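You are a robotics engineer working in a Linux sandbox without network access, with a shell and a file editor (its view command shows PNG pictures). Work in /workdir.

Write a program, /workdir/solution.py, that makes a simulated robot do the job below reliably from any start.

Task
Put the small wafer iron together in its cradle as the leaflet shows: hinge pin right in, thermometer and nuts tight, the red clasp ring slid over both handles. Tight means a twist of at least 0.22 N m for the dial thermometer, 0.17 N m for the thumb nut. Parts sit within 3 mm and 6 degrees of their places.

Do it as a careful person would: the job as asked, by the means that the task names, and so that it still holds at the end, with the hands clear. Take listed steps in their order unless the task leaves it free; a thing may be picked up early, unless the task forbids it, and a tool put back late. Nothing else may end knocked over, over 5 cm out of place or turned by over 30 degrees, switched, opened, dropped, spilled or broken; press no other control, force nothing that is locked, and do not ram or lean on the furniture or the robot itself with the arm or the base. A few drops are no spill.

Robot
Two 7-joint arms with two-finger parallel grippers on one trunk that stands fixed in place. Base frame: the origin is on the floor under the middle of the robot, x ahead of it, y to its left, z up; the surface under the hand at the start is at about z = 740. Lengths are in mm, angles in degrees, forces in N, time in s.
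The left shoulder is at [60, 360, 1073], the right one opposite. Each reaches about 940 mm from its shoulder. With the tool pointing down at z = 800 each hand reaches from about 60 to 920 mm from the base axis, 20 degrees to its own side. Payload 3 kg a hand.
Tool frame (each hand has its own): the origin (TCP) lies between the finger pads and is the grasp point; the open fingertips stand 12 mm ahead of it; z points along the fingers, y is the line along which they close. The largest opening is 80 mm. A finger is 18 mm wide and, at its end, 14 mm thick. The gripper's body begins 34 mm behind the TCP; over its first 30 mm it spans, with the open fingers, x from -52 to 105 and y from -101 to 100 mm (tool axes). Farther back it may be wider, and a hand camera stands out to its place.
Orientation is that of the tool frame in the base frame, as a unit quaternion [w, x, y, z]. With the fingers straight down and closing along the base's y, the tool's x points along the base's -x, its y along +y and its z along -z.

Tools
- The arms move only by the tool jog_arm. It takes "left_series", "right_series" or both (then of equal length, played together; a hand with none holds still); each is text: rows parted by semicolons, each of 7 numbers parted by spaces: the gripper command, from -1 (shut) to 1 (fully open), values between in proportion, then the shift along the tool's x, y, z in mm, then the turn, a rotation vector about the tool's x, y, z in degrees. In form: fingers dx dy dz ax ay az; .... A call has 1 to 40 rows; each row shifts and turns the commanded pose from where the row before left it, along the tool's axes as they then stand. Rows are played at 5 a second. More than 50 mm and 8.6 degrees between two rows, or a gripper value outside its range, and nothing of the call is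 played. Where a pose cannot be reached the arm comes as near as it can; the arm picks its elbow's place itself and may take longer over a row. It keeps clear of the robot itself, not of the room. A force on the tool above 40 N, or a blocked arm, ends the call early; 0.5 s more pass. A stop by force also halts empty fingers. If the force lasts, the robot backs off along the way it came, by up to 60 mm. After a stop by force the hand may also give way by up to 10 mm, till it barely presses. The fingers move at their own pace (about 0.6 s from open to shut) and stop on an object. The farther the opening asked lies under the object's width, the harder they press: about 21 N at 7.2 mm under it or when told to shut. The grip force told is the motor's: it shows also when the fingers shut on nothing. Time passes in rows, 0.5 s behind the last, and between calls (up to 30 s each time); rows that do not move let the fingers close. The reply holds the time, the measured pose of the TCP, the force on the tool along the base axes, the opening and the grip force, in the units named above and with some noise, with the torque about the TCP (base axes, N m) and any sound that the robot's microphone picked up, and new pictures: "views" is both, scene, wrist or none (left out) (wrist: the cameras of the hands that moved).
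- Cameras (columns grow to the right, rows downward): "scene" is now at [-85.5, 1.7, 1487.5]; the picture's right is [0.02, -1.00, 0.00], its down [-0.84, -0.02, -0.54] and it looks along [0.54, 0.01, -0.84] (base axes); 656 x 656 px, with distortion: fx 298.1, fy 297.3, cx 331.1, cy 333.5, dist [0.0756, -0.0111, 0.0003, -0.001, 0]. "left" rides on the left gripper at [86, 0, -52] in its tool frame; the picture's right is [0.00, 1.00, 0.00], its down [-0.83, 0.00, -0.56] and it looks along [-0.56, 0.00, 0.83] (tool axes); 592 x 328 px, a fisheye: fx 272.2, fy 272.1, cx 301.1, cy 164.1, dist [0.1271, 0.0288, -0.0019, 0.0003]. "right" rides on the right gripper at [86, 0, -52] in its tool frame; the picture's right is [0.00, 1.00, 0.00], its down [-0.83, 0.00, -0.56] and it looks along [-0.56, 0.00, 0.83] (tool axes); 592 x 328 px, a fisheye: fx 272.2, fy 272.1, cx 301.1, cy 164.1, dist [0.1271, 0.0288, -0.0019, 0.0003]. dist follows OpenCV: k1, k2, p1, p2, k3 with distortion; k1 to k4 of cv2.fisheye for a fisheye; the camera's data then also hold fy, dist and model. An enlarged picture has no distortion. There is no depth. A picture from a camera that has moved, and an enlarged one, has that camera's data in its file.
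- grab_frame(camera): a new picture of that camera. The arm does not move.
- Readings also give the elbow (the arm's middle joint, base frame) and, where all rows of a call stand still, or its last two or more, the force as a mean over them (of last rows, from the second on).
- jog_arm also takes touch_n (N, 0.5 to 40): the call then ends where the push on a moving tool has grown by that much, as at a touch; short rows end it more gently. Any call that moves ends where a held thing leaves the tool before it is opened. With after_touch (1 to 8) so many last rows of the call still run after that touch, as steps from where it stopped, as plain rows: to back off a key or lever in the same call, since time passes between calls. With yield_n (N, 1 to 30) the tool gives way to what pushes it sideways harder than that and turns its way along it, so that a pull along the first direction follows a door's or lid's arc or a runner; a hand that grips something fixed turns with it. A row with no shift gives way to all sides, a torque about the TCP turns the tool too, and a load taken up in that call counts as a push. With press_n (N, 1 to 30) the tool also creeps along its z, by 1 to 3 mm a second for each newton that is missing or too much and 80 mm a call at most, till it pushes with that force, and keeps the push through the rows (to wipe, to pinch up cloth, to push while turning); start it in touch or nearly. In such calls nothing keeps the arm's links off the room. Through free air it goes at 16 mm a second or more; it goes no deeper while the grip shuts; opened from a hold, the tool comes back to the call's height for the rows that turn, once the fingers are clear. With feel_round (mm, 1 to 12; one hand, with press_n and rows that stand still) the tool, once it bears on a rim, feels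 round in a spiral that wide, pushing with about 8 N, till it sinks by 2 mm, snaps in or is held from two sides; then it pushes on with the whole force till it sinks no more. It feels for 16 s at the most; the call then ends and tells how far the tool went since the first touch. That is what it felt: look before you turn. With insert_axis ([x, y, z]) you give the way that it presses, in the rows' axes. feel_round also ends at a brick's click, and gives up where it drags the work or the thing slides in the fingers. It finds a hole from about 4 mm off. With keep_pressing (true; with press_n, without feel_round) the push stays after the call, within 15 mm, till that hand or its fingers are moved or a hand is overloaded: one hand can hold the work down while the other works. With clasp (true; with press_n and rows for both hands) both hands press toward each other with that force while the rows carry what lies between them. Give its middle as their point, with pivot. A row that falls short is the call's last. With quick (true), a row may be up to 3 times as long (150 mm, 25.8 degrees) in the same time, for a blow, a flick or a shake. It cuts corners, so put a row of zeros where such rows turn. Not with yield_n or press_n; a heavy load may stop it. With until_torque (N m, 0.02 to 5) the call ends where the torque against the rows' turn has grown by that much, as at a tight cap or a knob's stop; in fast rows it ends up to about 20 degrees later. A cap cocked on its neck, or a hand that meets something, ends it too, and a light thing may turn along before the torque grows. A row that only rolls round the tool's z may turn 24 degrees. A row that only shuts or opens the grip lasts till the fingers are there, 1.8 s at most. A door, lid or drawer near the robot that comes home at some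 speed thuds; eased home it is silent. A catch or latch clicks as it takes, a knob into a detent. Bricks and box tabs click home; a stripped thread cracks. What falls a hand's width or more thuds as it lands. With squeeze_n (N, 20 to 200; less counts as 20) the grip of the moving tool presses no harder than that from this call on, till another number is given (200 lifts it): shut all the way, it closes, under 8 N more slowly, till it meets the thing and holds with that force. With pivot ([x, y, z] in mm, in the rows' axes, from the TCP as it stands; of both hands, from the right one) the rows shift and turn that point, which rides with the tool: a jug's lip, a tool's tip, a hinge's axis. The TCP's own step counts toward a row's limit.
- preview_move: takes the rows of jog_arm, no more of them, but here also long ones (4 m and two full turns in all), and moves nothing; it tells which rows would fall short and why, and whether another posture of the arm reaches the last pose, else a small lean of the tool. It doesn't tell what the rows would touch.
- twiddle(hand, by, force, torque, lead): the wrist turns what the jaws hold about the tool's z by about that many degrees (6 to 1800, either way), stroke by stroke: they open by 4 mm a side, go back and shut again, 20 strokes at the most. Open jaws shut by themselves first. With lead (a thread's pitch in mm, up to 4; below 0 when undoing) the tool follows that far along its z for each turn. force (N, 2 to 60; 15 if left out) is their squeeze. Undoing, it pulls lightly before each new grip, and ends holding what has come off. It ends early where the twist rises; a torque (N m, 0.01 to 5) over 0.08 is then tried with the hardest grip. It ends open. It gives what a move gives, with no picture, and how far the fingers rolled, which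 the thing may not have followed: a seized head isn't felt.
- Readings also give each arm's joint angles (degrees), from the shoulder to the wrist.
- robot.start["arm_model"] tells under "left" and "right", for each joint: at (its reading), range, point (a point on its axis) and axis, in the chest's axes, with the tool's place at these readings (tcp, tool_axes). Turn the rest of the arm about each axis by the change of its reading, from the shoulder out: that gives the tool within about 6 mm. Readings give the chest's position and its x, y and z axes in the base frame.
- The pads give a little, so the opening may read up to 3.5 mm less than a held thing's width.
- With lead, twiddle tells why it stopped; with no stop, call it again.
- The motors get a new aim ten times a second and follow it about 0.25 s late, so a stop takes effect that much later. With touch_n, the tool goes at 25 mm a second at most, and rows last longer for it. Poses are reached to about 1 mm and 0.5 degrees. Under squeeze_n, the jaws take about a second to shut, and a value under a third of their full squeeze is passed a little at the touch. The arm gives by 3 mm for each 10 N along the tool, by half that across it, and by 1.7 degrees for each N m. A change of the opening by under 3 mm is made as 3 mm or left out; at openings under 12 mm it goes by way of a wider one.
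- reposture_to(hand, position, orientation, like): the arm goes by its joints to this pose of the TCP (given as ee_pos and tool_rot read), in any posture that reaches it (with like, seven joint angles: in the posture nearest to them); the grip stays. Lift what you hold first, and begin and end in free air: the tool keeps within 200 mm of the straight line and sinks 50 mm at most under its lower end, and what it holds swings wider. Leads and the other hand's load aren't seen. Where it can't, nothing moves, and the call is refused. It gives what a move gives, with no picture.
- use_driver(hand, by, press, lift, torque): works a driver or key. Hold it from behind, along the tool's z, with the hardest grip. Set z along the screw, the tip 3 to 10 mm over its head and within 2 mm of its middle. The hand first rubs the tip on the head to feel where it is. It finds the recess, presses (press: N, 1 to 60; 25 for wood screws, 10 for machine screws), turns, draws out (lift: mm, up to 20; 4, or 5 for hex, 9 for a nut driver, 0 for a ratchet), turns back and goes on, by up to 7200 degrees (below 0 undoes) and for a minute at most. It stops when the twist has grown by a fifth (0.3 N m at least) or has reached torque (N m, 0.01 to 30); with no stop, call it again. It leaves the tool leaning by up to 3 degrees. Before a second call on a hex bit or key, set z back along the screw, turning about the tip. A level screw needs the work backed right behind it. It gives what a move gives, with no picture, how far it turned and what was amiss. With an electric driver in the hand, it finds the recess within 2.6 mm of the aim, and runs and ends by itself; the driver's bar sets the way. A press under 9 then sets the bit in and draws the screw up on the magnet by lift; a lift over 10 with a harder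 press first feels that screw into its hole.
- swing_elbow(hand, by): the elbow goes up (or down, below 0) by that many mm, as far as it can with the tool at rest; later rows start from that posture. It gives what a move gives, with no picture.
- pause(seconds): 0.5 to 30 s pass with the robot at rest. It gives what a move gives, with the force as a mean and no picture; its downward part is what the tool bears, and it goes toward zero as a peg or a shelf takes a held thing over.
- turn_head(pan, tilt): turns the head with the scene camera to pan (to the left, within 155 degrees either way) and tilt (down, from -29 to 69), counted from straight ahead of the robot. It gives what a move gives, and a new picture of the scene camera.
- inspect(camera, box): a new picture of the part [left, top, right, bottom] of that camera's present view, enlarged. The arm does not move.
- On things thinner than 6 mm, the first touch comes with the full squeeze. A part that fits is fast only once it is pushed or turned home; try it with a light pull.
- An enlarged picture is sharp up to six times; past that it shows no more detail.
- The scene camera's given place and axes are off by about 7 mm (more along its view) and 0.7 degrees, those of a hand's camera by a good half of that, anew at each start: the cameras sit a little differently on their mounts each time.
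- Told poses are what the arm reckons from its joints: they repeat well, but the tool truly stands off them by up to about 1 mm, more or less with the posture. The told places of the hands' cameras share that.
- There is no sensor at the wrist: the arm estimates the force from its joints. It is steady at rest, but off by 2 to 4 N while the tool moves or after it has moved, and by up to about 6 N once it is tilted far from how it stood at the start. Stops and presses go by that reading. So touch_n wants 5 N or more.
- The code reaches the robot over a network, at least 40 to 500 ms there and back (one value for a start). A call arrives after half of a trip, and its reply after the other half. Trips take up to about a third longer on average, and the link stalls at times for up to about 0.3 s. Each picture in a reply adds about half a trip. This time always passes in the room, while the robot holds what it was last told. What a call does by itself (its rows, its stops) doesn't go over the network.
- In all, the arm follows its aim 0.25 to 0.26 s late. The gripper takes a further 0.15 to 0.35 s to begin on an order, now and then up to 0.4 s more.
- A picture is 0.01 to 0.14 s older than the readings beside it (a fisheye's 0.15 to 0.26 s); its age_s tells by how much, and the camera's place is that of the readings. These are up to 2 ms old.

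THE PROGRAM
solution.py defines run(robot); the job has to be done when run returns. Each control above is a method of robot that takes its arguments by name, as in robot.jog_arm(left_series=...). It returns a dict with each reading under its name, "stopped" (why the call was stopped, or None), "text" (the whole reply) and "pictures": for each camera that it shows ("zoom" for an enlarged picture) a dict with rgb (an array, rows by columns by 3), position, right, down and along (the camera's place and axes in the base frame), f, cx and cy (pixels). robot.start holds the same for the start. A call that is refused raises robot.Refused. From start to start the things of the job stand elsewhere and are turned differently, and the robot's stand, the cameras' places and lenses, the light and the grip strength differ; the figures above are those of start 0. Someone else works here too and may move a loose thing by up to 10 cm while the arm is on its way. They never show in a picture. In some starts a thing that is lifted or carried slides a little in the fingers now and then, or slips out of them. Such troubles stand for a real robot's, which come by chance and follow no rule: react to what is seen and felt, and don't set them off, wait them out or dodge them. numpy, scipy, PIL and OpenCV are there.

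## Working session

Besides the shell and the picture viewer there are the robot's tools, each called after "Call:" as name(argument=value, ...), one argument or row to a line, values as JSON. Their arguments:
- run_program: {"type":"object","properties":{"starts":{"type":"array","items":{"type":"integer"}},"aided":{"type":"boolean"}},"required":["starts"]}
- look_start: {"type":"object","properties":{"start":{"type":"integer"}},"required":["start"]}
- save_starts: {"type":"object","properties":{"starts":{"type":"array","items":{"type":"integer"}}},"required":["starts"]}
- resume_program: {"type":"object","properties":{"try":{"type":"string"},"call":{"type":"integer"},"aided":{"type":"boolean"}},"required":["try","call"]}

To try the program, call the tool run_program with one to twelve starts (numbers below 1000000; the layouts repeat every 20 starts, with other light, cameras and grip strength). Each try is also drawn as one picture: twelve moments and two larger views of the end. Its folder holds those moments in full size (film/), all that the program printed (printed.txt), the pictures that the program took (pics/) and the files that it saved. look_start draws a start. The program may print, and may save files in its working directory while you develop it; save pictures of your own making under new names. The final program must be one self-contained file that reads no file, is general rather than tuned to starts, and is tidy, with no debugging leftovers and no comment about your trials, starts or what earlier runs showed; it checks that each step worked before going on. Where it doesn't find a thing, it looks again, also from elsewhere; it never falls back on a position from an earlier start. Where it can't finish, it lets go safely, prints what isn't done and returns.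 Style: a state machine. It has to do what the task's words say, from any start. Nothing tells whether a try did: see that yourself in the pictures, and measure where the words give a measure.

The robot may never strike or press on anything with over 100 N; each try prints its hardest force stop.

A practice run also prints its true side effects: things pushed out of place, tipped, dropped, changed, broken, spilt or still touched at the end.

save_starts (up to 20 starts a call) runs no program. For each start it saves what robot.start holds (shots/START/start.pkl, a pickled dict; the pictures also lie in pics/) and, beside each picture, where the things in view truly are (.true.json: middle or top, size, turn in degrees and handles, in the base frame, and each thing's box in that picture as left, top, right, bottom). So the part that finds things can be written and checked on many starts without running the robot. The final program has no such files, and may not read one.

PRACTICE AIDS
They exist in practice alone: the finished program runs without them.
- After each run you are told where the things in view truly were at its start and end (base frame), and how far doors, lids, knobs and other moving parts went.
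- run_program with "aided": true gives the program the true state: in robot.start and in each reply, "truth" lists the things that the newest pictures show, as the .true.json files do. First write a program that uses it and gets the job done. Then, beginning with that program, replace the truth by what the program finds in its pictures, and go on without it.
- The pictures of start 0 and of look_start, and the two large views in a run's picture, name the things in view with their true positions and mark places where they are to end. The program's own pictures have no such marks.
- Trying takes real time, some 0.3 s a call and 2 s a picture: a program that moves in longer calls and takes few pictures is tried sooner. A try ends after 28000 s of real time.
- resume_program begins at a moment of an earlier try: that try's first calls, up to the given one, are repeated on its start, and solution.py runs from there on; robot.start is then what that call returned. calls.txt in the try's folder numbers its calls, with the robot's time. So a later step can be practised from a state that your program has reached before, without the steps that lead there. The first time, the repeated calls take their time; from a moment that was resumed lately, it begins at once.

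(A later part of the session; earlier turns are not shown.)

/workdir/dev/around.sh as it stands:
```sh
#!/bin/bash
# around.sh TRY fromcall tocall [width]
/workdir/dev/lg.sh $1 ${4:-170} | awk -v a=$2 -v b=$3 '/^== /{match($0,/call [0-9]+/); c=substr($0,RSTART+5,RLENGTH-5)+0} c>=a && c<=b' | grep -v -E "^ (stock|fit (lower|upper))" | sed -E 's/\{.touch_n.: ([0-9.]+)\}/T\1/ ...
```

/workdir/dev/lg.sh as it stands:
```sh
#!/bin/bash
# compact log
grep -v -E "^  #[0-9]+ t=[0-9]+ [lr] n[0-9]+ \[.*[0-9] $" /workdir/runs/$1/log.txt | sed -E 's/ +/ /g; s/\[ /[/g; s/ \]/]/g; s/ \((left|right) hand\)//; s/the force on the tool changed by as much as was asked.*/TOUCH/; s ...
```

Call:
run_program(
  starts=[109,110,112,113,114,115,116,117,118,119,131,126],
)

```text
start 109: the program ran to its end; ended at 1191 s after 438 calls; force stops 0; side effects: none; picture: runs/038_start109/film.png
truly, at the start (base frame, mm): upper baking plate middle [460.0, 324.0, 766.0], turned -95.0 degrees; hinge pin middle [446.0, -76.0, 756.0], turned -87.0 degrees; heat cover middle [664.0, 363.0, 751.0], turned 90.0 degrees; handle grip middle [760.0, -276.0, 747.0], turned 114.0 degrees; clasp ring middle [545.0, -365.0, 754.0], turned -32.0 degrees; heat spacer middle [670.0, -107.0, 745.0], turned 171.0 degrees; heat spacer middle [421.0, 61.0, 745.0], turned -75.0 degrees; dial thermometer middle [735.0, -159.0, 752.0], turned 90.0 degrees; thumb nut middle [471.0, -160.0, 754.0], turned 105.0 degrees; thumb nut middle [514.0, -201.0, 754.0], turned -75.0 degrees; small iron lower half middle [642.0, 95.0, 779.0], turned -90.0 degrees; iron parts board middle [452.0, -140.0, 746.0], turned -87.0 degrees; leaflet middle [892.0, 149.0, 873.0], turned -102.0 degrees
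truly, at the end (base frame, mm): upper baking plate middle [641.0, 95.0, 801.0], turned -90.0 degrees; hinge pin middle [637.0, 271.0, 784.0], turned -91.0 degrees; heat cover middle [642.0, 177.0, 799.0], turned 90.0 degrees; handle grip middle [641.0, 2.0, 805.0], turned 90.0 degrees; clasp ring middle [641.0, -66.0, 778.0], turned 90.0 degrees; heat spacer middle [641.0, 31.0, 793.0], turned 121.0 degrees; heat spacer middle [641.0, -28.0, 793.0], turned -61.0 degrees; dial thermometer middle [641.0, 177.0, 822.0], turned -139.0 degrees; thumb nut middle [641.0, 32.0, 818.0], turned 92.0 degrees; thumb nut middle [641.0, -28.0, 818.0], turned -78.0 degrees; gas knob middle [421.0, 735.0, 768.0], turned -90.0 degrees; knob rest middle [427.0, 735.0, 746.0], turned -90.0 degrees; take-home box left back ear middle [439.0, -724.0, 741.0], turned to 0.0 degrees (shut 90.0, open 0.0); burner cap middle [462.0, 635.0, 748.0], turned -90.0 degrees; take-home box left lid wing middle [448.0, -618.0, 741.0], turned to 0.0 degrees (shut 90.0, open 0.0); burner cup middle [517.0, 705.0, 766.0], turned -90.0 degrees
truly, parts that move: take-home box left back ear turns from 90 (shut) to 0 (open) degrees: 0 at the start, 0 to 0 on the way, 0 at the end; take-home box left lid wing turns from 90 (shut) to 0 (open) degrees: 0 at the start, 0 to 0 on the way, 0 at the end; take-home box left side turns from 90 (shut) to 0 (open) degrees: 0 at the start, 0 to 0 on the way, 0 at the end; take-home box back wall turns from 90 (shut) to 0 (open) degrees: -0 at the start, -0 to -0 on the way, -0 at the end; take-home box lid turns from 90 (shut) to 0 (open) degrees: 0 at the start, 0 to 0 on the way, 0 at the end; take-home box lid flap turns from 90 (shut) to 0 (open) degrees: 0 at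 the start, 0 to 0 on the way, 0 at the end; take-home box right lid wing turns from 90 (shut) to 0 (open) degrees: 0 at the start, 0 to 0 on the way, 0 at the end
The wafer iron is put together.

start 110: the program ran to its end; ended at 1282 s after 435 calls; force stops 0; side effects: none; picture: runs/038_start110/film.png
truly, at the start (base frame, mm): upper baking plate middle [519.0, 160.0, 766.0], turned -90.0 degrees; hinge pin middle [497.0, -168.0, 756.0], turned -85.0 degrees; heat cover middle [732.0, 300.0, 751.0], turned -75.0 degrees; handle grip middle [667.0, -369.0, 747.0], turned 163.0 degrees; clasp ring middle [410.0, -306.0, 747.0], turned 172.0 degrees; heat spacer middle [518.0, -92.0, 745.0], turned -112.0 degrees; heat spacer middle [572.0, -295.0, 753.0], turned 163.0 degrees; dial thermometer middle [638.0, -271.0, 752.0], turned -115.0 degrees; thumb nut middle [518.0, -274.0, 754.0], turned 62.0 degrees; thumb nut middle [532.0, -326.0, 754.0], turned -100.0 degrees; iron parts board middle [506.0, -233.0, 746.0], turned -85.0 degrees; small iron lower half middle [692.0, -5.0, 779.0], turned -90.0 degrees; burner cap middle [512.0, 535.0, 748.0], turned -90.0 degrees; pan support middle [642.0, 577.0, 775.0], turned -90.0 degrees; leaflet middle [928.0, -33.0, 873.0], turned -97.0 degrees; pan support middle [682.0, 577.0, 775.0], turned -90.0 degrees
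truly, at the end (base frame, mm): upper baking plate middle [693.0, -6.0, 801.0], turned -91.0 degrees; hinge pin middle [688.0, 170.0, 784.0], turned -93.0 degrees; heat cover middle [694.0, 76.0, 799.0], turned -106.0 degrees; handle grip middle [692.0, -99.0, 805.0], turned -91.0 degrees; clasp ring middle [691.0, -167.0, 778.0], turned -91.0 degrees; heat spacer middle [692.0, -70.0, 793.0], turned -100.0 degrees; heat spacer middle [691.0, -130.0, 793.0], turned 178.0 degrees; dial thermometer middle [694.0, 76.0, 822.0], turned -124.0 degrees; thumb nut middle [691.0, -129.0, 818.0], turned 50.0 degrees; thumb nut middle [692.0, -69.0, 818.0], turned -89.0 degrees; gas knob middle [471.0, 635.0, 768.0], turned -90.0 degrees; knob rest middle [477.0, 635.0, 746.0], turned -90.0 degrees; take-home box left lid wing middle [498.0, -718.0, 741.0], turned to 0.0 degrees (shut 90.0, open 0.0); take-home box left back ear middle [489.0, -824.0, 741.0], turned to 0.0 degrees (shut 90.0, open 0.0); burner cup middle [567.0, 605.0, 766.0], turned -90.0 degrees; burner cap middle [512.0, 535.0, 748.0], turned -90.0 degrees
truly, parts that move: take-home box left lid wing turns from 90 (shut) to 0 (open) degrees: 0 at the start, 0 to 0 on the way, 0 at the end; take-home box left back ear turns from 90 (shut) to 0 (open) degrees: 0 at the start, 0 to 0 on the way, 0 at the end; take-home box left side turns from 90 (shut) to 0 (open) degrees: 0 at the start, 0 to 0 on the way, 0 at the end; take-home box lid turns from 90 (shut) to 0 (open) degrees: 0 at the start, 0 to 0 on the way, 0 at the end; take-home box lid flap turns from 90 (shut) to 0 (open) degrees: 0 at the start, 0 to 0 on the way, 0 at the end; take-home box right lid wing turns from 90 (shut) to 0 (open) degrees: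 0 at the start, 0 to 0 on the way, 0 at the end
[332] grasp: the thumb nut has been moved
The wafer iron is put together.

start 112: the program ran to its end; ended at 1389 s after 459 calls; force stops 0; side effects: none; picture: runs/038_start112/film.png
truly, at the start (base frame, mm): upper baking plate middle [334.0, 28.0, 766.0], turned -102.0 degrees; hinge pin middle [357.0, -294.0, 756.0], turned -87.0 degrees; heat cover middle [688.0, 202.0, 751.0], turned 178.0 degrees; handle grip middle [531.0, -472.0, 747.0], turned 57.0 degrees; clasp ring middle [296.0, -549.0, 754.0], turned 128.0 degrees; heat spacer middle [411.0, -495.0, 745.0], turned 103.0 degrees; heat spacer middle [477.0, -142.0, 745.0], turned 65.0 degrees; dial thermometer middle [525.0, -345.0, 752.0], turned -134.0 degrees; thumb nut middle [367.0, -392.0, 754.0], turned -2.0 degrees; thumb nut middle [379.0, -554.0, 746.0], turned -120.0 degrees; small iron lower half middle [542.0, -105.0, 779.0], turned -90.0 degrees; iron parts board middle [363.0, -358.0, 746.0], turned -87.0 degrees; leaflet middle [761.0, -144.0, 873.0], turned -87.0 degrees
truly, at the end (base frame, mm): upper baking plate middle [541.0, -105.0, 801.0], turned -90.0 degrees; hinge pin middle [537.0, 71.0, 784.0], turned -91.0 degrees; heat cover middle [542.0, -24.0, 799.0], turned 148.0 degrees; handle grip middle [541.0, -198.0, 805.0], turned 89.0 degrees; clasp ring middle [540.0, -265.0, 778.0], turned 90.0 degrees; heat spacer middle [541.0, -228.0, 793.0], turned 102.0 degrees; heat spacer middle [541.0, -168.0, 793.0], turned 20.0 degrees; dial thermometer middle [541.0, -23.0, 822.0], turned -124.0 degrees; thumb nut middle [541.0, -228.0, 818.0], turned 2.0 degrees; thumb nut middle [541.0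, -168.0, 818.0], turned -89.0 degrees; gas knob middle [321.0, 535.0, 768.0], turned -90.0 degrees; take-home box left lid wing middle [349.0, -817.0, 741.0], turned to 0.0 degrees (shut 90.0, open 0.0); take-home box lid flap middle [452.0, -722.0, 741.0], turned to 0.0 degrees (shut 90.0, open 0.0); knob rest middle [327.0, 535.0, 746.0], turned -90.0 degrees; burner cup middle [417.0, 505.0, 766.0], turned -90.0 degrees; take-home box lid middle [452.0, -820.0, 741.0], turned to 0.0 degrees (shut 90.0, open 0.0)
truly, parts that move: take-home box left lid wing turns from 90 (shut) to 0 (open) degrees: 0 at the start, 0 to 0 on the way, 0 at the end; take-home box lid flap turns from 90 (shut) to 0 (open) degrees: 0 at the start, 0 to 0 on the way, 0 at the end; take-home box lid turns from 90 (shut) to 0 (open) degrees: 0 at the start, 0 to 0 on the way, 0 at the end; take-home box left back ear turns from 90 (shut) to 0 (open) degrees: 0 at the start, 0 to 0 on the way, 0 at the end; take-home box right lid wing turns from 90 (shut) to 0 (open) degrees: 0 at the start, 0 to 0 on the way, 0 at the end
The wafer iron is put together.

start 113: the program ran to its end; ended at 1170 s after 458 calls; force stops 0; side effects: none; picture: runs/038_start113/film.png
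truly, at the start (base frame, mm): upper baking plate middle [531.0, 185.0, 766.0], turned -90.0 degrees; hinge pin middle [526.0, -121.0, 756.0], turned -89.0 degrees; heat cover middle [734.0, 421.0, 751.0], turned 17.0 degrees; handle grip middle [777.0, -293.0, 747.0], turned -179.0 degrees; clasp ring middle [593.0, -422.0, 754.0], turned -3.0 degrees; heat spacer middle [457.0, -33.0, 745.0], turned 78.0 degrees; heat spacer middle [484.0, -359.0, 745.0], turned 63.0 degrees; dial thermometer middle [755.0, -225.0, 752.0], turned 159.0 degrees; thumb nut middle [546.0, -197.0, 754.0], turned -134.0 degrees; thumb nut middle [577.0, -248.0, 754.0], turned -89.0 degrees; iron parts board middle [529.0, -186.0, 746.0], turned -89.0 degrees; small iron lower half middle [692.0, 45.0, 779.0], turned -90.0 degrees; take-home box lid flap middle [602.0, -572.0, 741.0], turned to 0.0 degrees (shut 90.0, open 0.0)
truly, at the end (base frame, mm): upper baking plate middle [692.0, 45.0, 801.0], turned -90.0 degrees; hinge pin middle [686.0, 221.0, 784.0], turned -90.0 degrees; heat cover middle [692.0, 127.0, 799.0], turned 1.0 degrees; handle grip middle [692.0, -48.0, 805.0], turned -89.0 degrees; clasp ring middle [691.0, -116.0, 778.0], turned 91.0 degrees; heat spacer middle [692.0, -79.0, 793.0], turned 64.0 degrees; heat spacer middle [692.0, -18.0, 793.0], turned 92.0 degrees; dial thermometer middle [692.0, 127.0, 822.0], turned 165.0 degrees; thumb nut middle [692.0, -18.0, 818.0], turned -131.0 degrees; thumb nut middle [692.0, -78.0, 818.0], turned -87.0 degrees; gas knob middle [471.0, 685.0, 768.0], turned -90.0 degrees; knob rest middle [477.0, 685.0, 746.0], turned -90.0 degrees; take-home box left lid wing middle [499.0, -667.0, 741.0], turned to 0.0 degrees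 (shut 90.0, open 0.0); take-home box left back ear middle [489.0, -774.0, 741.0], turned to 0.0 degrees (shut 90.0, open 0.0); burner cap middle [512.0, 585.0, 748.0], turned -90.0 degrees; burner cup middle [567.0, 655.0, 766.0], turned -90.0 degrees
truly, parts that move: take-home box lid flap turns from 90 (shut) to 0 (open) degrees: 0 at the start, 0 to 0 on the way, 0 at the end; take-home box left lid wing turns from 90 (shut) to 0 (open) degrees: 0 at the start, 0 to 0 on the way, 0 at the end; take-home box left back ear turns from 90 (shut) to 0 (open) degrees: 0 at the start, 0 to 0 on the way, 0 at the end; take-home box left side turns from 90 (shut) to 0 (open) degrees: 0 at the start, 0 to 0 on the way, 0 at the end; take-home box lid turns from 90 (shut) to 0 (open) degrees: 0 at the start, 0 to 0 on the way, 0 at the end; take-home box right lid wing turns from 90 (shut) to 0 (open) degrees: 0 at the start, 0 to 0 on the way, 0 at the end
[81] grasp: the hinge pin has been moved
The wafer iron is put together.

start 114: the program ran to its end; ended at 1153 s after 424 calls; force stops 0; side effects: none; picture: runs/038_start114/film.png
truly, at the start (base frame, mm): upper baking plate middle [413.0, 116.0, 766.0], turned 93.0 degrees; hinge pin middle [449.0, -315.0, 756.0], turned -89.0 degrees; heat cover middle [651.0, 149.0, 751.0], turned 147.0 degrees; handle grip middle [705.0, -429.0, 747.0], turned -11.0 degrees; clasp ring middle [384.0, -462.0, 762.0], turned -75.0 degrees; heat spacer middle [539.0, -160.0, 745.0], turned 102.0 degrees; heat spacer middle [528.0, -457.0, 753.0], turned -46.0 degrees; dial thermometer middle [637.0, -345.0, 752.0], turned 111.0 degrees; thumb nut middle [493.0, -368.0, 754.0], turned -76.0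 degrees; thumb nut middle [473.0, -473.0, 754.0], turned -111.0 degrees; iron parts board middle [453.0, -380.0, 746.0], turned -89.0 degrees; small iron lower half middle [642.0, -105.0, 779.0], turned -90.0 degrees
truly, at the end (base frame, mm): upper baking plate middle [642.0, -105.0, 801.0], turned -90.0 degrees; hinge pin middle [636.0, 71.0, 784.0], turned -180.0 degrees; heat cover middle [643.0, -23.0, 799.0], turned 132.0 degrees; handle grip middle [641.0, -198.0, 805.0], turned 90.0 degrees; clasp ring middle [641.0, -266.0, 778.0], turned -90.0 degrees; heat spacer middle [641.0, -168.0, 793.0], turned 132.0 degrees; heat spacer middle [641.0, -228.0, 793.0], turned -15.0 degrees; dial thermometer middle [642.0, -23.0, 822.0], turned 112.0 degrees; thumb nut middle [641.0, -228.0, 818.0], turned -79.0 degrees; thumb nut middle [642.0, -168.0, 818.0], turned -97.0 degrees; gas knob middle [421.0, 535.0, 768.0], turned -90.0 degrees; take-home box left lid wing middle [449.0, -817.0, 741.0], turned to 0.0 degrees (shut 90.0, open 0.0); knob rest middle [427.0, 535.0, 746.0], turned -90.0 degrees; take-home box lid flap middle [552.0, -722.0, 741.0], turned to 0.0 degrees (shut 90.0, open 0.0); burner cup middle [517.0, 505.0, 766.0], turned -90.0 degrees; take-home box left back ear middle [439.0, -924.0, 741.0], turned to 0.0 degrees (shut 90.0, open 0.0)
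truly, parts that move: take-home box left lid wing turns from 90 (shut) to 0 (open) degrees: 0 at the start, 0 to 0 on the way, 0 at the end; take-home box lid flap turns from 90 (shut) to 0 (open) degrees: 0 at the start, 0 to 0 on the way, 0 at the end; take-home box left back ear turns from 90 (shut) to 0 (open) degrees: 0 at the start, 0 to 0 on the way, 0 at the end; take-home box lid turns from 90 (shut) to 0 (open) degrees: 0 at the start, 0 to 0 on the way, 0 at the end
The wafer iron is put together.

start 115: the program ran to its end; ended at 1221 s after 432 calls; force stops 0; side effects: none; picture: runs/038_start115/film.png
truly, at the start (base frame, mm): upper baking plate middle [417.0, 190.0, 766.0], turned -105.0 degrees; hinge pin middle [462.0, -186.0, 756.0], turned -88.0 degrees; heat cover middle [699.0, 252.0, 751.0], turned -68.0 degrees; handle grip middle [609.0, -381.0, 747.0], turned -97.0 degrees; clasp ring middle [414.0, -432.0, 754.0], turned 19.0 degrees; heat spacer middle [797.0, -386.0, 745.0], turned 0.0 degrees; heat spacer middle [536.0, -274.0, 753.0], turned 158.0 degrees; dial thermometer middle [712.0, -331.0, 752.0], turned 79.0 degrees; thumb nut middle [497.0, -255.0, 754.0], turned -88.0 degrees; thumb nut middle [525.0, -362.0, 750.0], turned 157.0 degrees; iron parts board middle [467.0, -251.0, 746.0], turned -88.0 degrees; small iron lower half middle [642.0, -55.0, 779.0], turned -90.0 degrees; leaflet middle [875.0, -75.0, 873.0], turned -93.0 degrees; pan support middle [632.0, 527.0, 775.0], turned -90.0 degrees; pan support middle [592.0, 527.0, 775.0], turned -90.0 degrees; pan support middle [672.0, 527.0, 775.0], turned -90.0 degrees
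truly, at the end (base frame, mm): upper baking plate middle [642.0, -56.0, 801.0], turned -91.0 degrees; hinge pin middle [638.0, 120.0, 784.0], turned -91.0 degrees; heat cover middle [643.0, 25.0, 799.0], turned -84.0 degrees; handle grip middle [641.0, -149.0, 805.0], turned -90.0 degrees; clasp ring middle [641.0, -216.0, 778.0], turned 89.0 degrees; heat spacer middle [641.0, -179.0, 793.0], turned 15.0 degrees; heat spacer middle [641.0, -119.0, 793.0], turned -155.0 degrees; dial thermometer middle [643.0, 26.0, 822.0], turned 93.0 degrees; thumb nut middle [642.0, -119.0, 818.0], turned -104.0 degrees; thumb nut middle [641.0, -179.0, 818.0], turned 106.0 degrees; gas knob middle [421.0, 585.0, 768.0], turned -90.0 degrees; knob rest middle [427.0, 585.0, 746.0], turned -90.0 degrees; take-home box left lid wing middle [448.0, -768.0, 741.0], turned to 0.0 degrees (shut 90.0, open 0.0); burner cup middle [517.0, 555.0, 766.0], turned -90.0 degrees; take-home box left back ear middle [439.0, -874.0, 741.0], turned to 0.0 degrees (shut 90.0, open 0.0); take-home box lid flap middle [552.0, -672.0, 741.0], turned to 0.0 degrees (shut 90.0, open 0.0)
truly, parts that move: take-home box left lid wing turns from 90 (shut) to 0 (open) degrees: 0 at the start, 0 to 0 on the way, 0 at the end; take-home box left back ear turns from 90 (shut) to 0 (open) degrees: 0 at the start, 0 to 0 on the way, 0 at the end; take-home box lid flap turns from 90 (shut) to 0 (open) degrees: 0 at the start, 0 to 0 on the way, 0 at the end; take-home box lid turns from 90 (shut) to 0 (open) degrees: 0 at the start, 0 to 0 on the way, 0 at the end
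[81] grasp: the hinge pin has been moved
The wafer iron is put together.

start 116: the program ran to its end; ended at 1281 s after 422 calls; force stops 0; side effects: none; picture: runs/038_start116/film.png
truly, at the start (base frame, mm): upper baking plate middle [483.0, 225.0, 766.0], turned 79.0 degrees; hinge pin middle [524.0, -230.0, 756.0], turned -90.0 degrees; heat cover middle [687.0, 310.0, 751.0], turned 94.0 degrees; handle grip middle [531.0, -135.0, 747.0], turned 14.0 degrees; clasp ring middle [422.0, -380.0, 754.0], turned -71.0 degrees; heat spacer middle [564.0, -72.0, 745.0], turned 132.0 degrees; heat spacer middle [671.0, -388.0, 745.0], turned -150.0 degrees; dial thermometer middle [754.0, -353.0, 752.0], turned -31.0 degrees; thumb nut middle [557.0, -300.0, 754.0], turned -90.0 degrees; thumb nut middle [645.0, -343.0, 746.0], turned 86.0 degrees; iron parts board middle [527.0, -295.0, 746.0], turned -90.0 degrees; small iron lower half middle [692.0, -55.0, 779.0], turned -90.0 degrees
truly, at the end (base frame, mm): upper baking plate middle [692.0, -55.0, 801.0], turned -90.0 degrees; hinge pin middle [686.0, 121.0, 784.0], turned -92.0 degrees; heat cover middle [692.0, 26.0, 799.0], turned 64.0 degrees; handle grip middle [693.0, -148.0, 805.0], turned 90.0 degrees; clasp ring middle [692.0, -215.0, 778.0], turned -90.0 degrees; heat spacer middle [692.0, -118.0, 793.0], turned 163.0 degrees; heat spacer middle [693.0, -178.0, 793.0], turned -134.0 degrees; dial thermometer middle [691.0, 27.0, 822.0], turned -21.0 degrees; thumb nut middle [692.0, -118.0, 818.0], turned -88.0 degrees; thumb nut middle [692.0, -178.0, 818.0], turned 84.0 degrees; gas knob middle [471.0, 585.0, 768.0], turned -90.0 degrees; knob rest middle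 [477.0, 585.0, 746.0], turned -90.0 degrees; take-home box left lid wing middle [499.0, -767.0, 741.0], turned to 0.0 degrees (shut 90.0, open 0.0); take-home box left back ear middle [489.0, -874.0, 741.0], turned to 0.0 degrees (shut 90.0, open 0.0); burner cup middle [567.0, 555.0, 766.0], turned -90.0 degrees; burner cap middle [512.0, 485.0, 748.0], turned -90.0 degrees
truly, parts that move: take-home box left lid wing turns from 90 (shut) to 0 (open) degrees: 0 at the start, 0 to 0 on the way, 0 at the end; take-home box left back ear turns from 90 (shut) to 0 (open) degrees: 0 at the start, 0 to 0 on the way, 0 at the end; take-home box lid flap turns from 90 (shut) to 0 (open) degrees: 0 at the start, 0 to 0 on the way, 0 at the end; take-home box lid turns from 90 (shut) to 0 (open) degrees: 0 at the start, 0 to 0 on the way, 0 at the end
The wafer iron is put together.

start 117: the program ran to its end; ended at 1584 s after 458 calls; force stops 0; side effects: none; picture: runs/038_start117/film.png
truly, at the start (base frame, mm): upper baking plate middle [415.0, 173.0, 766.0], turned -88.0 degrees; hinge pin middle [424.0, -123.0, 756.0], turned -95.0 degrees; heat cover middle [690.0, 332.0, 751.0], turned 6.0 degrees; handle grip middle [570.0, -257.0, 747.0], turned -87.0 degrees; clasp ring middle [363.0, -391.0, 754.0], turned -40.0 degrees; heat spacer middle [427.0, -91.0, 753.0], turned -2.0 degrees; heat spacer middle [470.0, -45.0, 745.0], turned -160.0 degrees; dial thermometer middle [660.0, -230.0, 752.0], turned 63.0 degrees; thumb nut middle [472.0, -201.0, 754.0], turned -68.0 degrees; thumb nut middle [469.0, -334.0, 746.0], turned -123.0 degrees; small iron lower half middle [592.0, 45.0, 779.0], turned -90.0 degrees; iron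 parts board middle [421.0, -188.0, 746.0], turned -95.0 degrees; leaflet middle [824.0, -34.0, 873.0], turned -91.0 degrees
truly, at the end (base frame, mm): upper baking plate middle [592.0, 45.0, 801.0], turned -90.0 degrees; hinge pin middle [586.0, 221.0, 784.0], turned -91.0 degrees; heat cover middle [592.0, 126.0, 799.0], turned -24.0 degrees; handle grip middle [591.0, -48.0, 805.0], turned -90.0 degrees; clasp ring middle [591.0, -115.0, 778.0], turned -90.0 degrees; heat spacer middle [592.0, -18.0, 793.0], turned 15.0 degrees; heat spacer middle [592.0, -79.0, 793.0], turned -159.0 degrees; dial thermometer middle [592.0, 127.0, 822.0], turned 105.0 degrees; thumb nut middle [591.0, -78.0, 818.0], turned -69.0 degrees; thumb nut middle [591.0, -18.0, 818.0], turned -109.0 degrees; gas knob middle [371.0, 685.0, 768.0], turned -90.0 degrees; knob rest middle [377.0, 685.0, 746.0], turned -90.0 degrees; take-home box left lid wing middle [399.0, -667.0, 741.0], turned to 0.0 degrees (shut 90.0, open 0.0); burner cup middle [467.0, 655.0, 766.0], turned -90.0 degrees; take-home box left back ear middle [389.0, -774.0, 741.0], turned to 0.0 degrees (shut 90.0, open 0.0); burner cap middle [412.0, 585.0, 748.0], turned -90.0 degrees
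truly, parts that move: take-home box left lid wing turns from 90 (shut) to 0 (open) degrees: 0 at the start, 0 to 0 on the way, 0 at the end; take-home box left back ear turns from 90 (shut) to 0 (open) degrees: 0 at the start, 0 to 0 on the way, 0 at the end; take-home box left side turns from 90 (shut) to 0 (open) degrees: 0 at the start, 0 to 0 on the way, 0 at the end; take-home box lid turns from 90 (shut) to 0 (open) degrees: 0 at the start, 0 to 0 on the way, 0 at the end; take-home box back wall turns from 90 (shut) to 0 (open) degrees: -0 at the start, -0 to -0 on the way, -0 at the end; take-home box lid flap turns from 90 (shut) to 0 (open) degrees: 0 at the start, 0 to 0 on the way, 0 at the end
[140] grasp: the thermometer has been moved
The wafer iron is put together.

start 118: the program ran to its end; ended at 1212 s after 457 calls; force stops 0; side effects: none; picture: runs/038_start118/film.png
truly, at the start (base frame, mm): upper baking plate middle [470.0, 193.0, 766.0], turned -90.0 degrees; hinge pin middle [455.0, -118.0, 756.0], turned -88.0 degrees; heat cover middle [751.0, 359.0, 751.0], turned 88.0 degrees; handle grip middle [642.0, -312.0, 747.0], turned -22.0 degrees; clasp ring middle [388.0, -347.0, 754.0], turned -48.0 degrees; heat spacer middle [714.0, -11.0, 745.0], turned -10.0 degrees; heat spacer middle [370.0, 165.0, 745.0], turned 21.0 degrees; dial thermometer middle [711.0, -188.0, 752.0], turned 102.0 degrees; thumb nut middle [490.0, -187.0, 754.0], turned -88.0 degrees; thumb nut middle [509.0, -223.0, 754.0], turned -177.0 degrees; small iron lower half middle [642.0, 45.0, 779.0], turned -90.0 degrees; leaflet middle [917.0, 40.0, 873.0], turned -86.0 degrees; iron parts board middle [460.0, -183.0, 746.0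], turned -88.0 degrees
truly, at the end (base frame, mm): upper baking plate middle [642.0, 45.0, 801.0], turned -90.0 degrees; hinge pin middle [637.0, 221.0, 784.0], turned -92.0 degrees; heat cover middle [642.0, 126.0, 799.0], turned 72.0 degrees; handle grip middle [642.0, -48.0, 805.0], turned 91.0 degrees; clasp ring middle [641.0, -116.0, 778.0], turned -90.0 degrees; heat spacer middle [641.0, -18.0, 793.0], turned -41.0 degrees; heat spacer middle [642.0, -78.0, 793.0], turned 21.0 degrees; dial thermometer middle [642.0, 127.0, 822.0], turned 108.0 degrees; thumb nut middle [641.0, -78.0, 818.0], turned -91.0 degrees; thumb nut middle [641.0, -18.0, 818.0], turned 169.0 degrees; gas knob middle [421.0, 685.0, 768.0], turned -90.0 degrees; knob rest middle [427.0, 685.0, 746.0], turned -90.0 degrees; take-home box left lid wing middle [448.0, -668.0, 741.0], turned to 0.0 degrees (shut 90.0, open 0.0); take-home box left back ear middle [439.0, -774.0, 741.0], turned to 0.0 degrees (shut 90.0, open 0.0); burner cup middle [517.0, 655.0, 766.0], turned -90.0 degrees; burner cap middle [462.0, 585.0, 748.0], turned -90.0 degrees
truly, parts that move: take-home box left lid wing turns from 90 (shut) to 0 (open) degrees: 0 at the start, 0 to 0 on the way, 0 at the end; take-home box lid turns from 90 (shut) to 0 (open) degrees: 0 at the start, 0 to 0 on the way, 0 at the end; take-home box left back ear turns from 90 (shut) to 0 (open) degrees: 0 at the start, 0 to 0 on the way, 0 at the end; take-home box left side turns from 90 (shut) to 0 (open) degrees: 0 at the start, 0 to 0 on the way, 0 at the end; take-home box back wall turns from 90 (shut) to 0 (open) degrees: -0 at the start, -0 to -0 on the way, -0 at the end; take-home box lid flap turns from 90 (shut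) to 0 (open) degrees: 0 at the start, 0 to 0 on the way, 0 at the end; take-home box right lid wing turns from 90 (shut) to 0 (open) degrees: 0 at the start, 0 to 0 on the way, 0 at the end
[222] grasp: the spacer has been moved
The wafer iron is put together.

start 119: the program ran to its end; ended at 1321 s after 461 calls; force stops 0; side effects: none; picture: runs/038_start119/film.png
truly, at the start (base frame, mm): upper baking plate middle [378.0, 13.0, 766.0], turned -88.0 degrees; hinge pin middle [412.0, -278.0, 756.0], turned -93.0 degrees; heat cover middle [573.0, 210.0, 751.0], turned -54.0 degrees; handle grip middle [681.0, -463.0, 747.0], turned 90.0 degrees; clasp ring middle [413.0, -443.0, 762.0], turned 88.0 degrees; heat spacer middle [548.0, -271.0, 745.0], turned -45.0 degrees; heat spacer middle [476.0, -357.0, 753.0], turned 163.0 degrees; dial thermometer middle [599.0, -377.0, 752.0], turned -70.0 degrees; thumb nut middle [434.0, -370.0, 754.0], turned 23.0 degrees; thumb nut middle [454.0, -505.0, 746.0], turned 168.0 degrees; small iron lower half middle [592.0, -105.0, 779.0], turned -90.0 degrees; iron parts board middle [412.0, -343.0, 746.0], turned -93.0 degrees; leaflet middle [821.0, -78.0, 873.0], turned -78.0 degrees; take-home box lid flap middle [502.0, -722.0, 741.0], turned to 0.0 degrees (shut 90.0, open 0.0)
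truly, at the end (base frame, mm): upper baking plate middle [591.0, -105.0, 801.0], turned -90.0 degrees; hinge pin middle [586.0, 71.0, 784.0], turned -91.0 degrees; heat cover middle [591.0, -24.0, 799.0], turned -70.0 degrees; handle grip middle [591.0, -198.0, 805.0], turned 90.0 degrees; clasp ring middle [590.0, -267.0, 778.0], turned 90.0 degrees; heat spacer middle [591.0, -168.0, 793.0], turned -46.0 degrees; heat spacer middle [591.0, -228.0, 793.0], turned 179.0 degrees; dial thermometer middle [591.0, -23.0, 822.0], turned -66.0 degrees; thumb nut middle [591.0, -228.0, 818.0], turned 22.0 degrees; thumb nut middle [591.0, -168.0, 818.0], turned -176.0 degrees; gas knob middle [371.0, 535.0, 768.0], turned -90.0 degrees; take-home box left lid wing middle [399.0, -817.0, 741.0], turned to 0.0 degrees (shut 90.0, open 0.0); knob rest middle [377.0, 535.0, 746.0], turned -90.0 degrees; take-home box lid flap middle [502.0, -722.0, 741.0], turned to 0.0 degrees (shut 90.0, open 0.0); burner cup middle [467.0, 505.0, 766.0], turned -90.0 degrees; take-home box lid middle [502.0, -820.0, 741.0], turned to 0.0 degrees (shut 90.0, open 0.0)
truly, parts that move: take-home box lid flap turns from 90 (shut) to 0 (open) degrees: 0 at the start, 0 to 0 on the way, 0 at the end; take-home box left lid wing turns from 90 (shut) to 0 (open) degrees: 0 at the start, 0 to 0 on the way, 0 at the end; take-home box lid turns from 90 (shut) to 0 (open) degrees: 0 at the start, 0 to 0 on the way, 0 at the end; take-home box left back ear turns from 90 (shut) to 0 (open) degrees: 0 at the start, 0 to 0 on the way, 0 at the end; take-home box right lid wing turns from 90 (shut) to 0 (open) degrees: 0 at the start, 0 to 0 on the way, 0 at the end
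[161] grasp: the thermometer has been moved
The wafer iron is put together.

start 131: the program ran to its end; ended at 1373 s after 502 calls; force stops 0; side effects: none; picture: runs/038_start131/film.png
truly, at the start (base frame, mm): upper baking plate middle [524.0, -24.0, 766.0], turned 100.0 degrees; hinge pin middle [561.0, -317.0, 756.0], turned -92.0 degrees; heat cover middle [851.0, 227.0, 751.0], turned 51.0 degrees; handle grip middle [693.0, -384.0, 747.0], turned 93.0 degrees; clasp ring middle [458.0, -428.0, 747.0], turned 167.0 degrees; heat spacer middle [805.0, -155.0, 745.0], turned 174.0 degrees; dial thermometer middle [765.0, -408.0, 752.0], turned 151.0 degrees; thumb nut middle [606.0, -420.0, 754.0], turned 35.0 degrees; thumb nut middle [556.0, -491.0, 752.0], turned 94.0 degrees; iron parts board middle [562.0, -382.0, 746.0], turned -92.0 degrees; small iron lower half middle [742.0, -105.0, 779.0], turned -90.0 degrees
truly, at the end (base frame, mm): upper baking plate middle [743.0, -106.0, 801.0], turned -91.0 degrees; hinge pin middle [738.0, 70.0, 784.0], turned -91.0 degrees; heat cover middle [743.0, -25.0, 799.0], turned 20.0 degrees; handle grip middle [741.0, -199.0, 805.0], turned 90.0 degrees; clasp ring middle [740.0, -266.0, 778.0], turned -91.0 degrees; heat spacer middle [741.0, -229.0, 793.0], turned -144.0 degrees; dial thermometer middle [744.0, -24.0, 822.0], turned 161.0 degrees; thumb nut middle [742.0, -169.0, 818.0], turned 39.0 degrees; thumb nut middle [741.0, -229.0, 818.0], turned -131.0 degrees; gas knob middle [521.0, 535.0, 768.0], turned -90.0 degrees; take-home box left lid wing middle [549.0, -817.0, 741.0], turned to 0.0 degrees (shut 90.0, open 0.0); knob rest middle [527.0, 535.0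, 746.0], turned -90.0 degrees
truly, parts that move: take-home box left lid wing turns from 90 (shut) to 0 (open) degrees: 0 at the start, 0 to 0 on the way, 0 at the end; take-home box left back ear turns from 90 (shut) to 0 (open) degrees: 0 at the start, 0 to 0 on the way, 0 at the end; take-home box lid flap turns from 90 (shut) to 0 (open) degrees: 0 at the start, 0 to 0 on the way, 0 at the end; take-home box right lid wing turns from 90 (shut) to 0 (open) degrees: 0 at the start, 0 to 0 on the way, 0 at the end; take-home box lid turns from 90 (shut) to 0 (open) degrees: 0 at the start, 0 to 0 on the way, 0 at the end
[209] carry: the right arm did not get through: there is no free way
The wafer iron is put together.

start 126: the program ran to its end; ended at 1169 s after 431 calls; force stops 0; side effects: none; picture: runs/038_start126/film.png
truly, at the start (base frame, mm): upper baking plate middle [550.0, 193.0, 766.0], turned -91.0 degrees; hinge pin middle [550.0, -89.0, 756.0], turned -87.0 degrees; heat cover middle [777.0, 365.0, 751.0], turned 88.0 degrees; handle grip middle [908.0, -318.0, 747.0], turned 31.0 degrees; clasp ring middle [698.0, -252.0, 754.0], turned -142.0 degrees; heat spacer middle [665.0, -185.0, 745.0], turned 122.0 degrees; heat spacer middle [586.0, -322.0, 745.0], turned -111.0 degrees; dial thermometer middle [801.0, -189.0, 752.0], turned -107.0 degrees; thumb nut middle [611.0, -153.0, 754.0], turned 41.0 degrees; thumb nut middle [606.0, -261.0, 752.0], turned 77.0 degrees; iron parts board middle [556.0, -154.0, 746.0], turned -87.0 degrees; small iron lower half middle [742.0, 45.0, 779.0], turned -90.0 degrees
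truly, at the end (base frame, mm): upper baking plate middle [742.0, 45.0, 801.0], turned -90.0 degrees; hinge pin middle [736.0, 221.0, 784.0], turned -91.0 degrees; heat cover middle [741.0, 127.0, 799.0], turned 72.0 degrees; handle grip middle [742.0, -49.0, 805.0], turned 90.0 degrees; clasp ring middle [742.0, -117.0, 778.0], turned -90.0 degrees; heat spacer middle [742.0, -18.0, 793.0], turned 167.0 degrees; heat spacer middle [743.0, -78.0, 793.0], turned -80.0 degrees; dial thermometer middle [742.0, 127.0, 822.0], turned -96.0 degrees; thumb nut middle [742.0, -18.0, 818.0], turned 41.0 degrees; thumb nut middle [742.0, -78.0, 818.0], turned -133.0 degrees; gas knob middle [521.0, 685.0, 768.0], turned -90.0 degrees; knob rest middle [527.0, 685.0, 746.0], turned -90.0 degrees; take-home box left back ear middle [539.0, -774.0, 741.0], turned to 0.0 degrees (shut 90.0, open 0.0); take-home box left lid wing middle [549.0, -667.0, 741.0], turned to 0.0 degrees (shut 90.0, open 0.0); burner cap middle [562.0, 585.0, 748.0], turned -90.0 degrees; burner cup middle [617.0, 655.0, 766.0], turned -90.0 degrees
truly, parts that move: take-home box left back ear turns from 90 (shut) to 0 (open) degrees: 0 at the start, 0 to 0 on the way, 0 at the end; take-home box left lid wing turns from 90 (shut) to 0 (open) degrees: 0 at the start, 0 to 0 on the way, 0 at the end; take-home box left side turns from 90 (shut) to 0 (open) degrees: 0 at the start, 0 to 0 on the way, 0 at the end; take-home box lid flap turns from 90 (shut) to 0 (open) degrees: 0 at the start, 0 to 0 on the way, 0 at the end; take-home box lid turns from 90 (shut) to 0 (open) degrees: 0 at the start, 0 to 0 on the way, 0 at the end; take-home box right lid wing turns from 90 (shut) to 0 (open) degrees: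 0 at the start, 0 to 0 on the way, 0 at the end
The wafer iron is put together.
```

```bash
cd /workdir; dev/around.sh 038_start131 195 235 230; echo; grep -E "^==" runs/038_start117/log.txt | awk '{print $2,$3,$4,$5,$6}' | sed 's/(call /@/;s/)//' | paste -s -d';' | cut -c1-3000; grep -h twiddle runs/038_start117/log.txt | cut -c1-200
```

```text
== carry thermometer @197
!! trouble the right arm did not get through: there is no free way
== recover thermometer @209
 #216 t=365 reposture_to {'hand': 'right', 'position': [300.0, -700.0, 1050.0], 'orientation': [6.123233995736766e-17, 0.0, 1.0, 0.0], 'like': [-0.1, -14.3, 4.7, 142.9, 1.5, 51.5, 3.6]} | 
== carry thermometer @217
 gauge thermometer [51] [-0.3 0. -0.1] [-0. 0.1 0.] 0.77
 track upper plate [52] [0.58 -1.24 0.04] [-0.02 0.02 -0.76] 0.67 0.4s
== push thermometer @227
 #228 t=386 r n18 T7.0 [742. -27.4 837.1] err [-0.26 0.08 13.54] [-0.1 0.2 0.2] F [0.3 0.5 2.2] J [23 55 4 69 -4 56 -47] w 42.7 26.7 TOUCH
== tighten thermometer @228
 #229 t=453 twiddle {'hand': 'right', 'by': 1800, 'lead': 1.0, 'torque': 0.28600000000000003} | fingers rolled: 1060.0 | strokes: 7
 #230 t=501 twiddle {'hand': 'right', 'by': 934, 'lead': 1.0, 'torque': 0.28600000000000003} | fingers rolled: 389.0 | strokes: 5 | stopped: the twist at the wrist rose to the torque asked for
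== check thermometer @232
 track upper plate [53] [0.28 -1.39 0.22] [0. -0. 0.97] 0.66 0.3s
 best thermometer [53] [742.5 -26.8 822.8] z [0. 0. 1.] 0.77 of [0.76 0.71 0.62] [0.2 0.6]
== choose thermometer @233
== review hinge pin @233
== check hinge pin @235
 track lower half [54] [-0.65 0.14 -0.05] [-0. 0.01 -0.04] 0.54 0.2s
 best hinge pin [54] [735. 68.9 784.6] z [1. 0.01 0.] 0.89 of [0.86 0.85 0.51] [0.1 0.5]
 plan hinge pin 0.3s left 5.4 open 29.5 take [705. 72. 791.] yaw 0 sw [30. -0.] put [706. 72. 791.] yaw 0 sw [30. 0.]

find_iron @0  ;calibrate @5  ;survey @40  ;choose @43  ;measure upper plate @43;grasp upper plate @52;carry upper plate @59;push upper plate @65;check upper plate @68;choose upper plate @69;measure hinge pin @69;grasp hinge pin @78;carry hinge pin @85;push hinge pin @92;check hinge pin @96;choose hinge pin @97;measure heat cover @97;grasp heat cover @106;carry heat cover @113;push heat cover @120;check heat cover @123;choose heat cover @124;measure thermometer @128 ;grasp thermometer @137 ;recover thermometer @140 ;search thermometer @144 ;choose thermometer @147 ;measure thermometer @147 ;grasp thermometer @156 ;carry thermometer @164 ;push thermometer @171 ;tighten thermometer @172 ;check thermometer @178 ;choose thermometer @179 ;review hinge pin @179;check hinge pin @183;grasp hinge pin @186;push hinge pin @192;check hinge pin @195;choose hinge pin @196;measure spacer @196 ;grasp spacer @205 ;carry spacer @212 ;push spacer @220 ;check spacer @223 ;choose spacer @224 ;measure spacer @224 ;grasp spacer @233 ;carry spacer @240 ;push spacer @251 ;check spacer @254 ;choose spacer @255 ;measure handle grip @257;grasp handle grip @266;carry handle grip @273;push handle grip @279;check handle grip @282;choose handle grip @283;measure thumb nut @283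;grasp thumb nut @292;carry thumb nut @299;push thumb nut @307;tighten thumb nut @308;check thumb nut @316;grasp thumb nut @317;push thumb nut @323;tighten thumb nut @324;check thumb nut @327;choose thumb nut @328;review hinge pin @328;check hinge pin @330;grasp hinge pin @335;push hinge pin @341;check hinge pin @344;choose hinge pin @345;measure thumb nut @345;grasp thumb nut @354;carry thumb nut @361;push thumb nut @372;tighten thumb nut @373;check thumb nut @381;grasp thumb nut @382;push thumb nut @388;tighten thumb nut @389;check thumb nut @392;choose thumb nut @393;review hinge pin @393;check hinge pin @393;grasp hinge pin @396;push hinge pin @402;check hinge pin @405;choose hinge pin @406;line_up clasp ring @406;choose clasp ring @417;measure clasp ring @417;grasp clasp ring @426;carry clasp ring @433;push clasp ring @443;check clasp ring @446;choose clasp ring @447;review hinge pin @447;check hinge pin @451;choose hinge pin @456;finish @456  
  #175 t=398 twiddle {'hand': 'right', 'by': 1800, 'lead': 1.0, 'torque': 0.28600000000000003} | fingers rolled: 1070.0 | strokes: 7
  #176 t=446 twiddle {'hand': 'right', 'by': 1062, 'lead': 1.0, 'torque': 0.28600000000000003} | fingers rolled: 379.0 | strokes: 5 | stopped: the twist at the wrist rose to the torque asked for
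  #309 t=758 twiddle {'hand': 'right', 'by': 1800, 'lead': 1.0, 'torque': 0.22100000000000003} | fingers rolled: 1070.0 | strokes: 7
  #310 t=828 twiddle {'hand': 'right', 'by': 1800, 'lead': 1.0, 'torque': 0.22100000000000003} | fingers rolled: 1080.0 | strokes: 7
  #311 t=892 twiddle {'hand': 'right', 'by': 766, 'lead': 1.0, 'torque': 0.22100000000000003} | fingers rolled: 523.0 | strokes: 7
  #312 t=922 twiddle {'hand': 'right', 'by': 243, 'lead': 1.0, 'torque': 0.22100000000000003} | fingers rolled: 243.0 | strokes: 4
  #313 t=938 twiddle {'hand': 'right', 'by': 72, 'lead': 1.0, 'torque': 0.1955} | fingers rolled: 72.0 | strokes: 2
  #314 t=967 twiddle {'hand': 'right', 'by': 72, 'lead': 1.0, 'torque': 0.1751} | fingers rolled: 72.0 | strokes: 4
  #325 t=1025 twiddle {'hand': 'right', 'by': 1187, 'lead': 1.0, 'torque': 0.22100000000000003} | fingers rolled: 308.0 | strokes: 5 | stopped: the twist at the wrist rose to the torque asked for
  #374 t=1175 twiddle {'hand': 'left', 'by': 1800, 'lead': 1.0, 'torque': 0.22100000000000003} | fingers rolled: 1060.0 | strokes: 7
  #375 t=1235 twiddle {'hand': 'left', 'by': 1800, 'lead': 1.0, 'torque': 0.22100000000000003} | fingers rolled: 910.0 | strokes: 6
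  #376 t=1298 twiddle {'hand': 'left', 'by': 946, 'lead': 1.0, 'torque': 0.22100000000000003} | fingers rolled: 676.0 | strokes: 6
  #377 t=1320 twiddle {'hand': 'left', 'by': 270, 'lead': 1.0, 'torque': 0.22100000000000003} | fingers rolled: 270.0 | strokes: 3
  #378 t=1349 twiddle {'hand': 'left', 'by': 72, 'lead': 1.0, 'torque': 0.1955} | fingers rolled: 72.0 | strokes: 3
  #379 t=1372 twiddle {'hand': 'left', 'by': 72, 'lead': 1.0, 'torque': 0.1751} | fingers rolled: 72.0 | strokes: 3
  #390 t=1444 twiddle {'hand': 'left', 'by': 720, 'lead': 1.0, 'torque': 0.22100000000000003} | fingers rolled: 614.0 | strokes: 6 | stopped: the twist at the wrist rose to the torque asked for
```

```bash
cd /workdir; for t in runs/038_*; do echo -n "${t:14}: "; grep -h twiddle $t/log.txt | sed -E "s/.*'hand': '(.)[a-z]*', 'by': ([0-9]+).*'torque': (0\.[0-9]{2,3}).*rolled: ([0-9]+).*strokes: ([0-9]+)(.*)/\1\4\/\5\6/; s/ \| stopped: the twist at the wrist rose to the torque asked for/*/" | paste -s -d' '; done; dev/around.sh 038_start117 299 328 250; grep -h " w 22" runs/038_start117/log.txt | tail -3 | cut -c1-200
```

```text
109: l1080/7 l370/5* r1060/7 r900/6 r209/4* r1070/7 r900/6 r296/7*
110: r1050/7 r396/5* r1070/7 r900/6 r365/8* r1060/7 r900/6 r184/5*
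112: r1080/7 r364/5* r1080/7 r1080/7 r359/8 r212/4* r1080/7 r1080/7 r28/2*
113: l1080/7 l364/5* r1060/7 r1080/7 r37/2* r1070/7 r1080/7 r272/7*
114: r1070/7 r389/5* r1070/7 r900/6 r184/4* r1080/7 r900/6 r184/5*
115: r1060/7 r389/5* r1070/7 r900/6 r185/5* r1080/7 r890/6 r276/6*
116: r1060/7 r400/5* r1060/7 r900/6 r436/6* r1070/7 r900/6 r382/8 r2/2*
117: r1070/7 r379/5* r1070/7 r1080/7 r523/7 r243/4 r72/2 r72/4 r308/5* l1060/7 l910/6 l676/6 l270/3 l72/3 l72/3 l614/6*
118: r1060/7 r389/5* r1070/7 r900/6 r209/4* l1080/7 l890/6 l183/5*
119: r1070/7 r396/5* r1080/7 r900/6 r451/5* r1080/7 r900/6 r600/6 r336/5 r72/2 r72/2 r217/5*
126: l1070/7 l395/5* r1050/7 r910/6 r209/5* r1070/7 r900/6 r209/4*
131: r1060/7 r389/5* r1060/7 r900/6 r827/8* r1070/7 r900/6 r676/6 r185/4*
== carry thumb nut @299
 gauge thumb nut [78] [-0.1 0.2 0.6] [0. 0.1 -0.] 0.96
 track upper plate [79] [2.72 -1.12 -0.07] [-0.01 0.01 -0.4] 0.62 0.4s
== push thumb nut @307
 #308 t=696 r n20 T7.0 [594. -21.2 833.9] err [-0.07 -0.62 15.83] [-0.1 -0.2 0.5] F [1.1 0.4 2.2] J [-6 43 41 106 -39 46 -18] w 22.2 26.3 TOUCH
== tighten thumb nut @308
 #309 t=758 twiddle {'hand': 'right', 'by': 1800, 'lead': 1.0, 'torque': 0.22100000000000003} | fingers rolled: 1070.0 | strokes: 7
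 #310 t=828 twiddle {'hand': 'right', 'by': 1800, 'lead': 1.0, 'torque': 0.22100000000000003} | fingers rolled: 1080.0 | strokes: 7
 #311 t=892 twiddle {'hand': 'right', 'by': 766, 'lead': 1.0, 'torque': 0.22100000000000003} | fingers rolled: 523.0 | strokes: 7
 #312 t=922 twiddle {'hand': 'right', 'by': 243, 'lead': 1.0, 'torque': 0.22100000000000003} | fingers rolled: 243.0 | strokes: 4
 #313 t=938 twiddle {'hand': 'right', 'by': 72, 'lead': 1.0, 'torque': 0.1955} | fingers rolled: 72.0 | strokes: 2
 #314 t=967 twiddle {'hand': 'right', 'by': 72, 'lead': 1.0, 'torque': 0.1751} | fingers rolled: 72.0 | strokes: 4
== check thumb nut @316
 track upper plate [80] [1.9 -0.03 -0.19] [0.02 -0. -0.97] 0.63 0.4s
 best thumb nut [80] [591.4 -19.4 818.9] z [-0. 0.01 1.] 0.91 of [0.91 0.91 0.91] [1.3 0.5]
 plan thumb nut 0.0s right 0.1 open 36.5 take [591. -19. 828.] yaw 75 sw [0. 0.] put [591. -20. 827.] yaw 74 sw [0. 0.]
== grasp thumb nut @317
 fit thumb nut [81] [-0.3 -1.77 -0.02 0. -0. 0.] 0.91
 fit thumb nut [81] [-0.3 -1.77 -0.02 0. -0. 0.] 0.91
 #322 t=983 r n13 T8 [591.1 -21.6 827.7] err [-0.01 -0.39 -0.25] [0. -0.3 0.2] F [0.4 0.7 1.6] J [23 34 10 109 -10 37 -36] w 34.7 0.0 
== push thumb nut @323
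 #324 t=986 r n8 T7.0 [591.5 -21.5 827.8] err [0.39 -0.29 11.3] [0. -0.3 0.] F [0.4 1.7 2.7] J [23 34 10 109 -10 37 -36] w 21.8 27.1 TOUCH
== tighten thumb nut @324
 #325 t=1025 twiddle {'hand': 'right', 'by': 1187, 'lead': 1.0, 'torque': 0.22100000000000003} | fingers rolled: 308.0 | strokes: 5 | stopped: the twist at the wrist rose to the torque asked for
== check thumb nut @327
 track upper plate [82] [0.65 -1.89 -0.19] [-0.01 -0. -0.95] 0.47 0.4s
 best thumb nut [82] [591. -21.1 817.8] z [0.01 -0. 1.] 0.96 of [0.96 0.93 0.93] [0.3 0.8]
== choose thumb nut @328
== review hinge pin @328
  #306 t=691 r n3 [593.4 -20.5 848.7] err [-0.67  0.08  0.63] [-0.  -0.1  0.5] F [ 0.1  0.7 -0.3] J [ -7  41  43 107 -38  47 -19] w 22.2 27.1 
  #307 t=693 r n3 [594.3 -20.8 848.5] err [ 0.23 -0.22  0.43] [-0.  -0.1  0.5] F [ 0.   0.  -1.2] J [ -7  42  43 107 -38  47 -19] w 22.2 27.2 
  #308 t=696 r n20 {'touch_n': 7.0} [594.  -21.2 833.9] err [-0.07 -0.62 15.83] [-0.1 -0.2  0.5] F [1.1 0.4 2.2] J [ -6  43  41 106 -39  46 -18] w 22.2 26.3 stopped in row 11 (right hand): the force o
```

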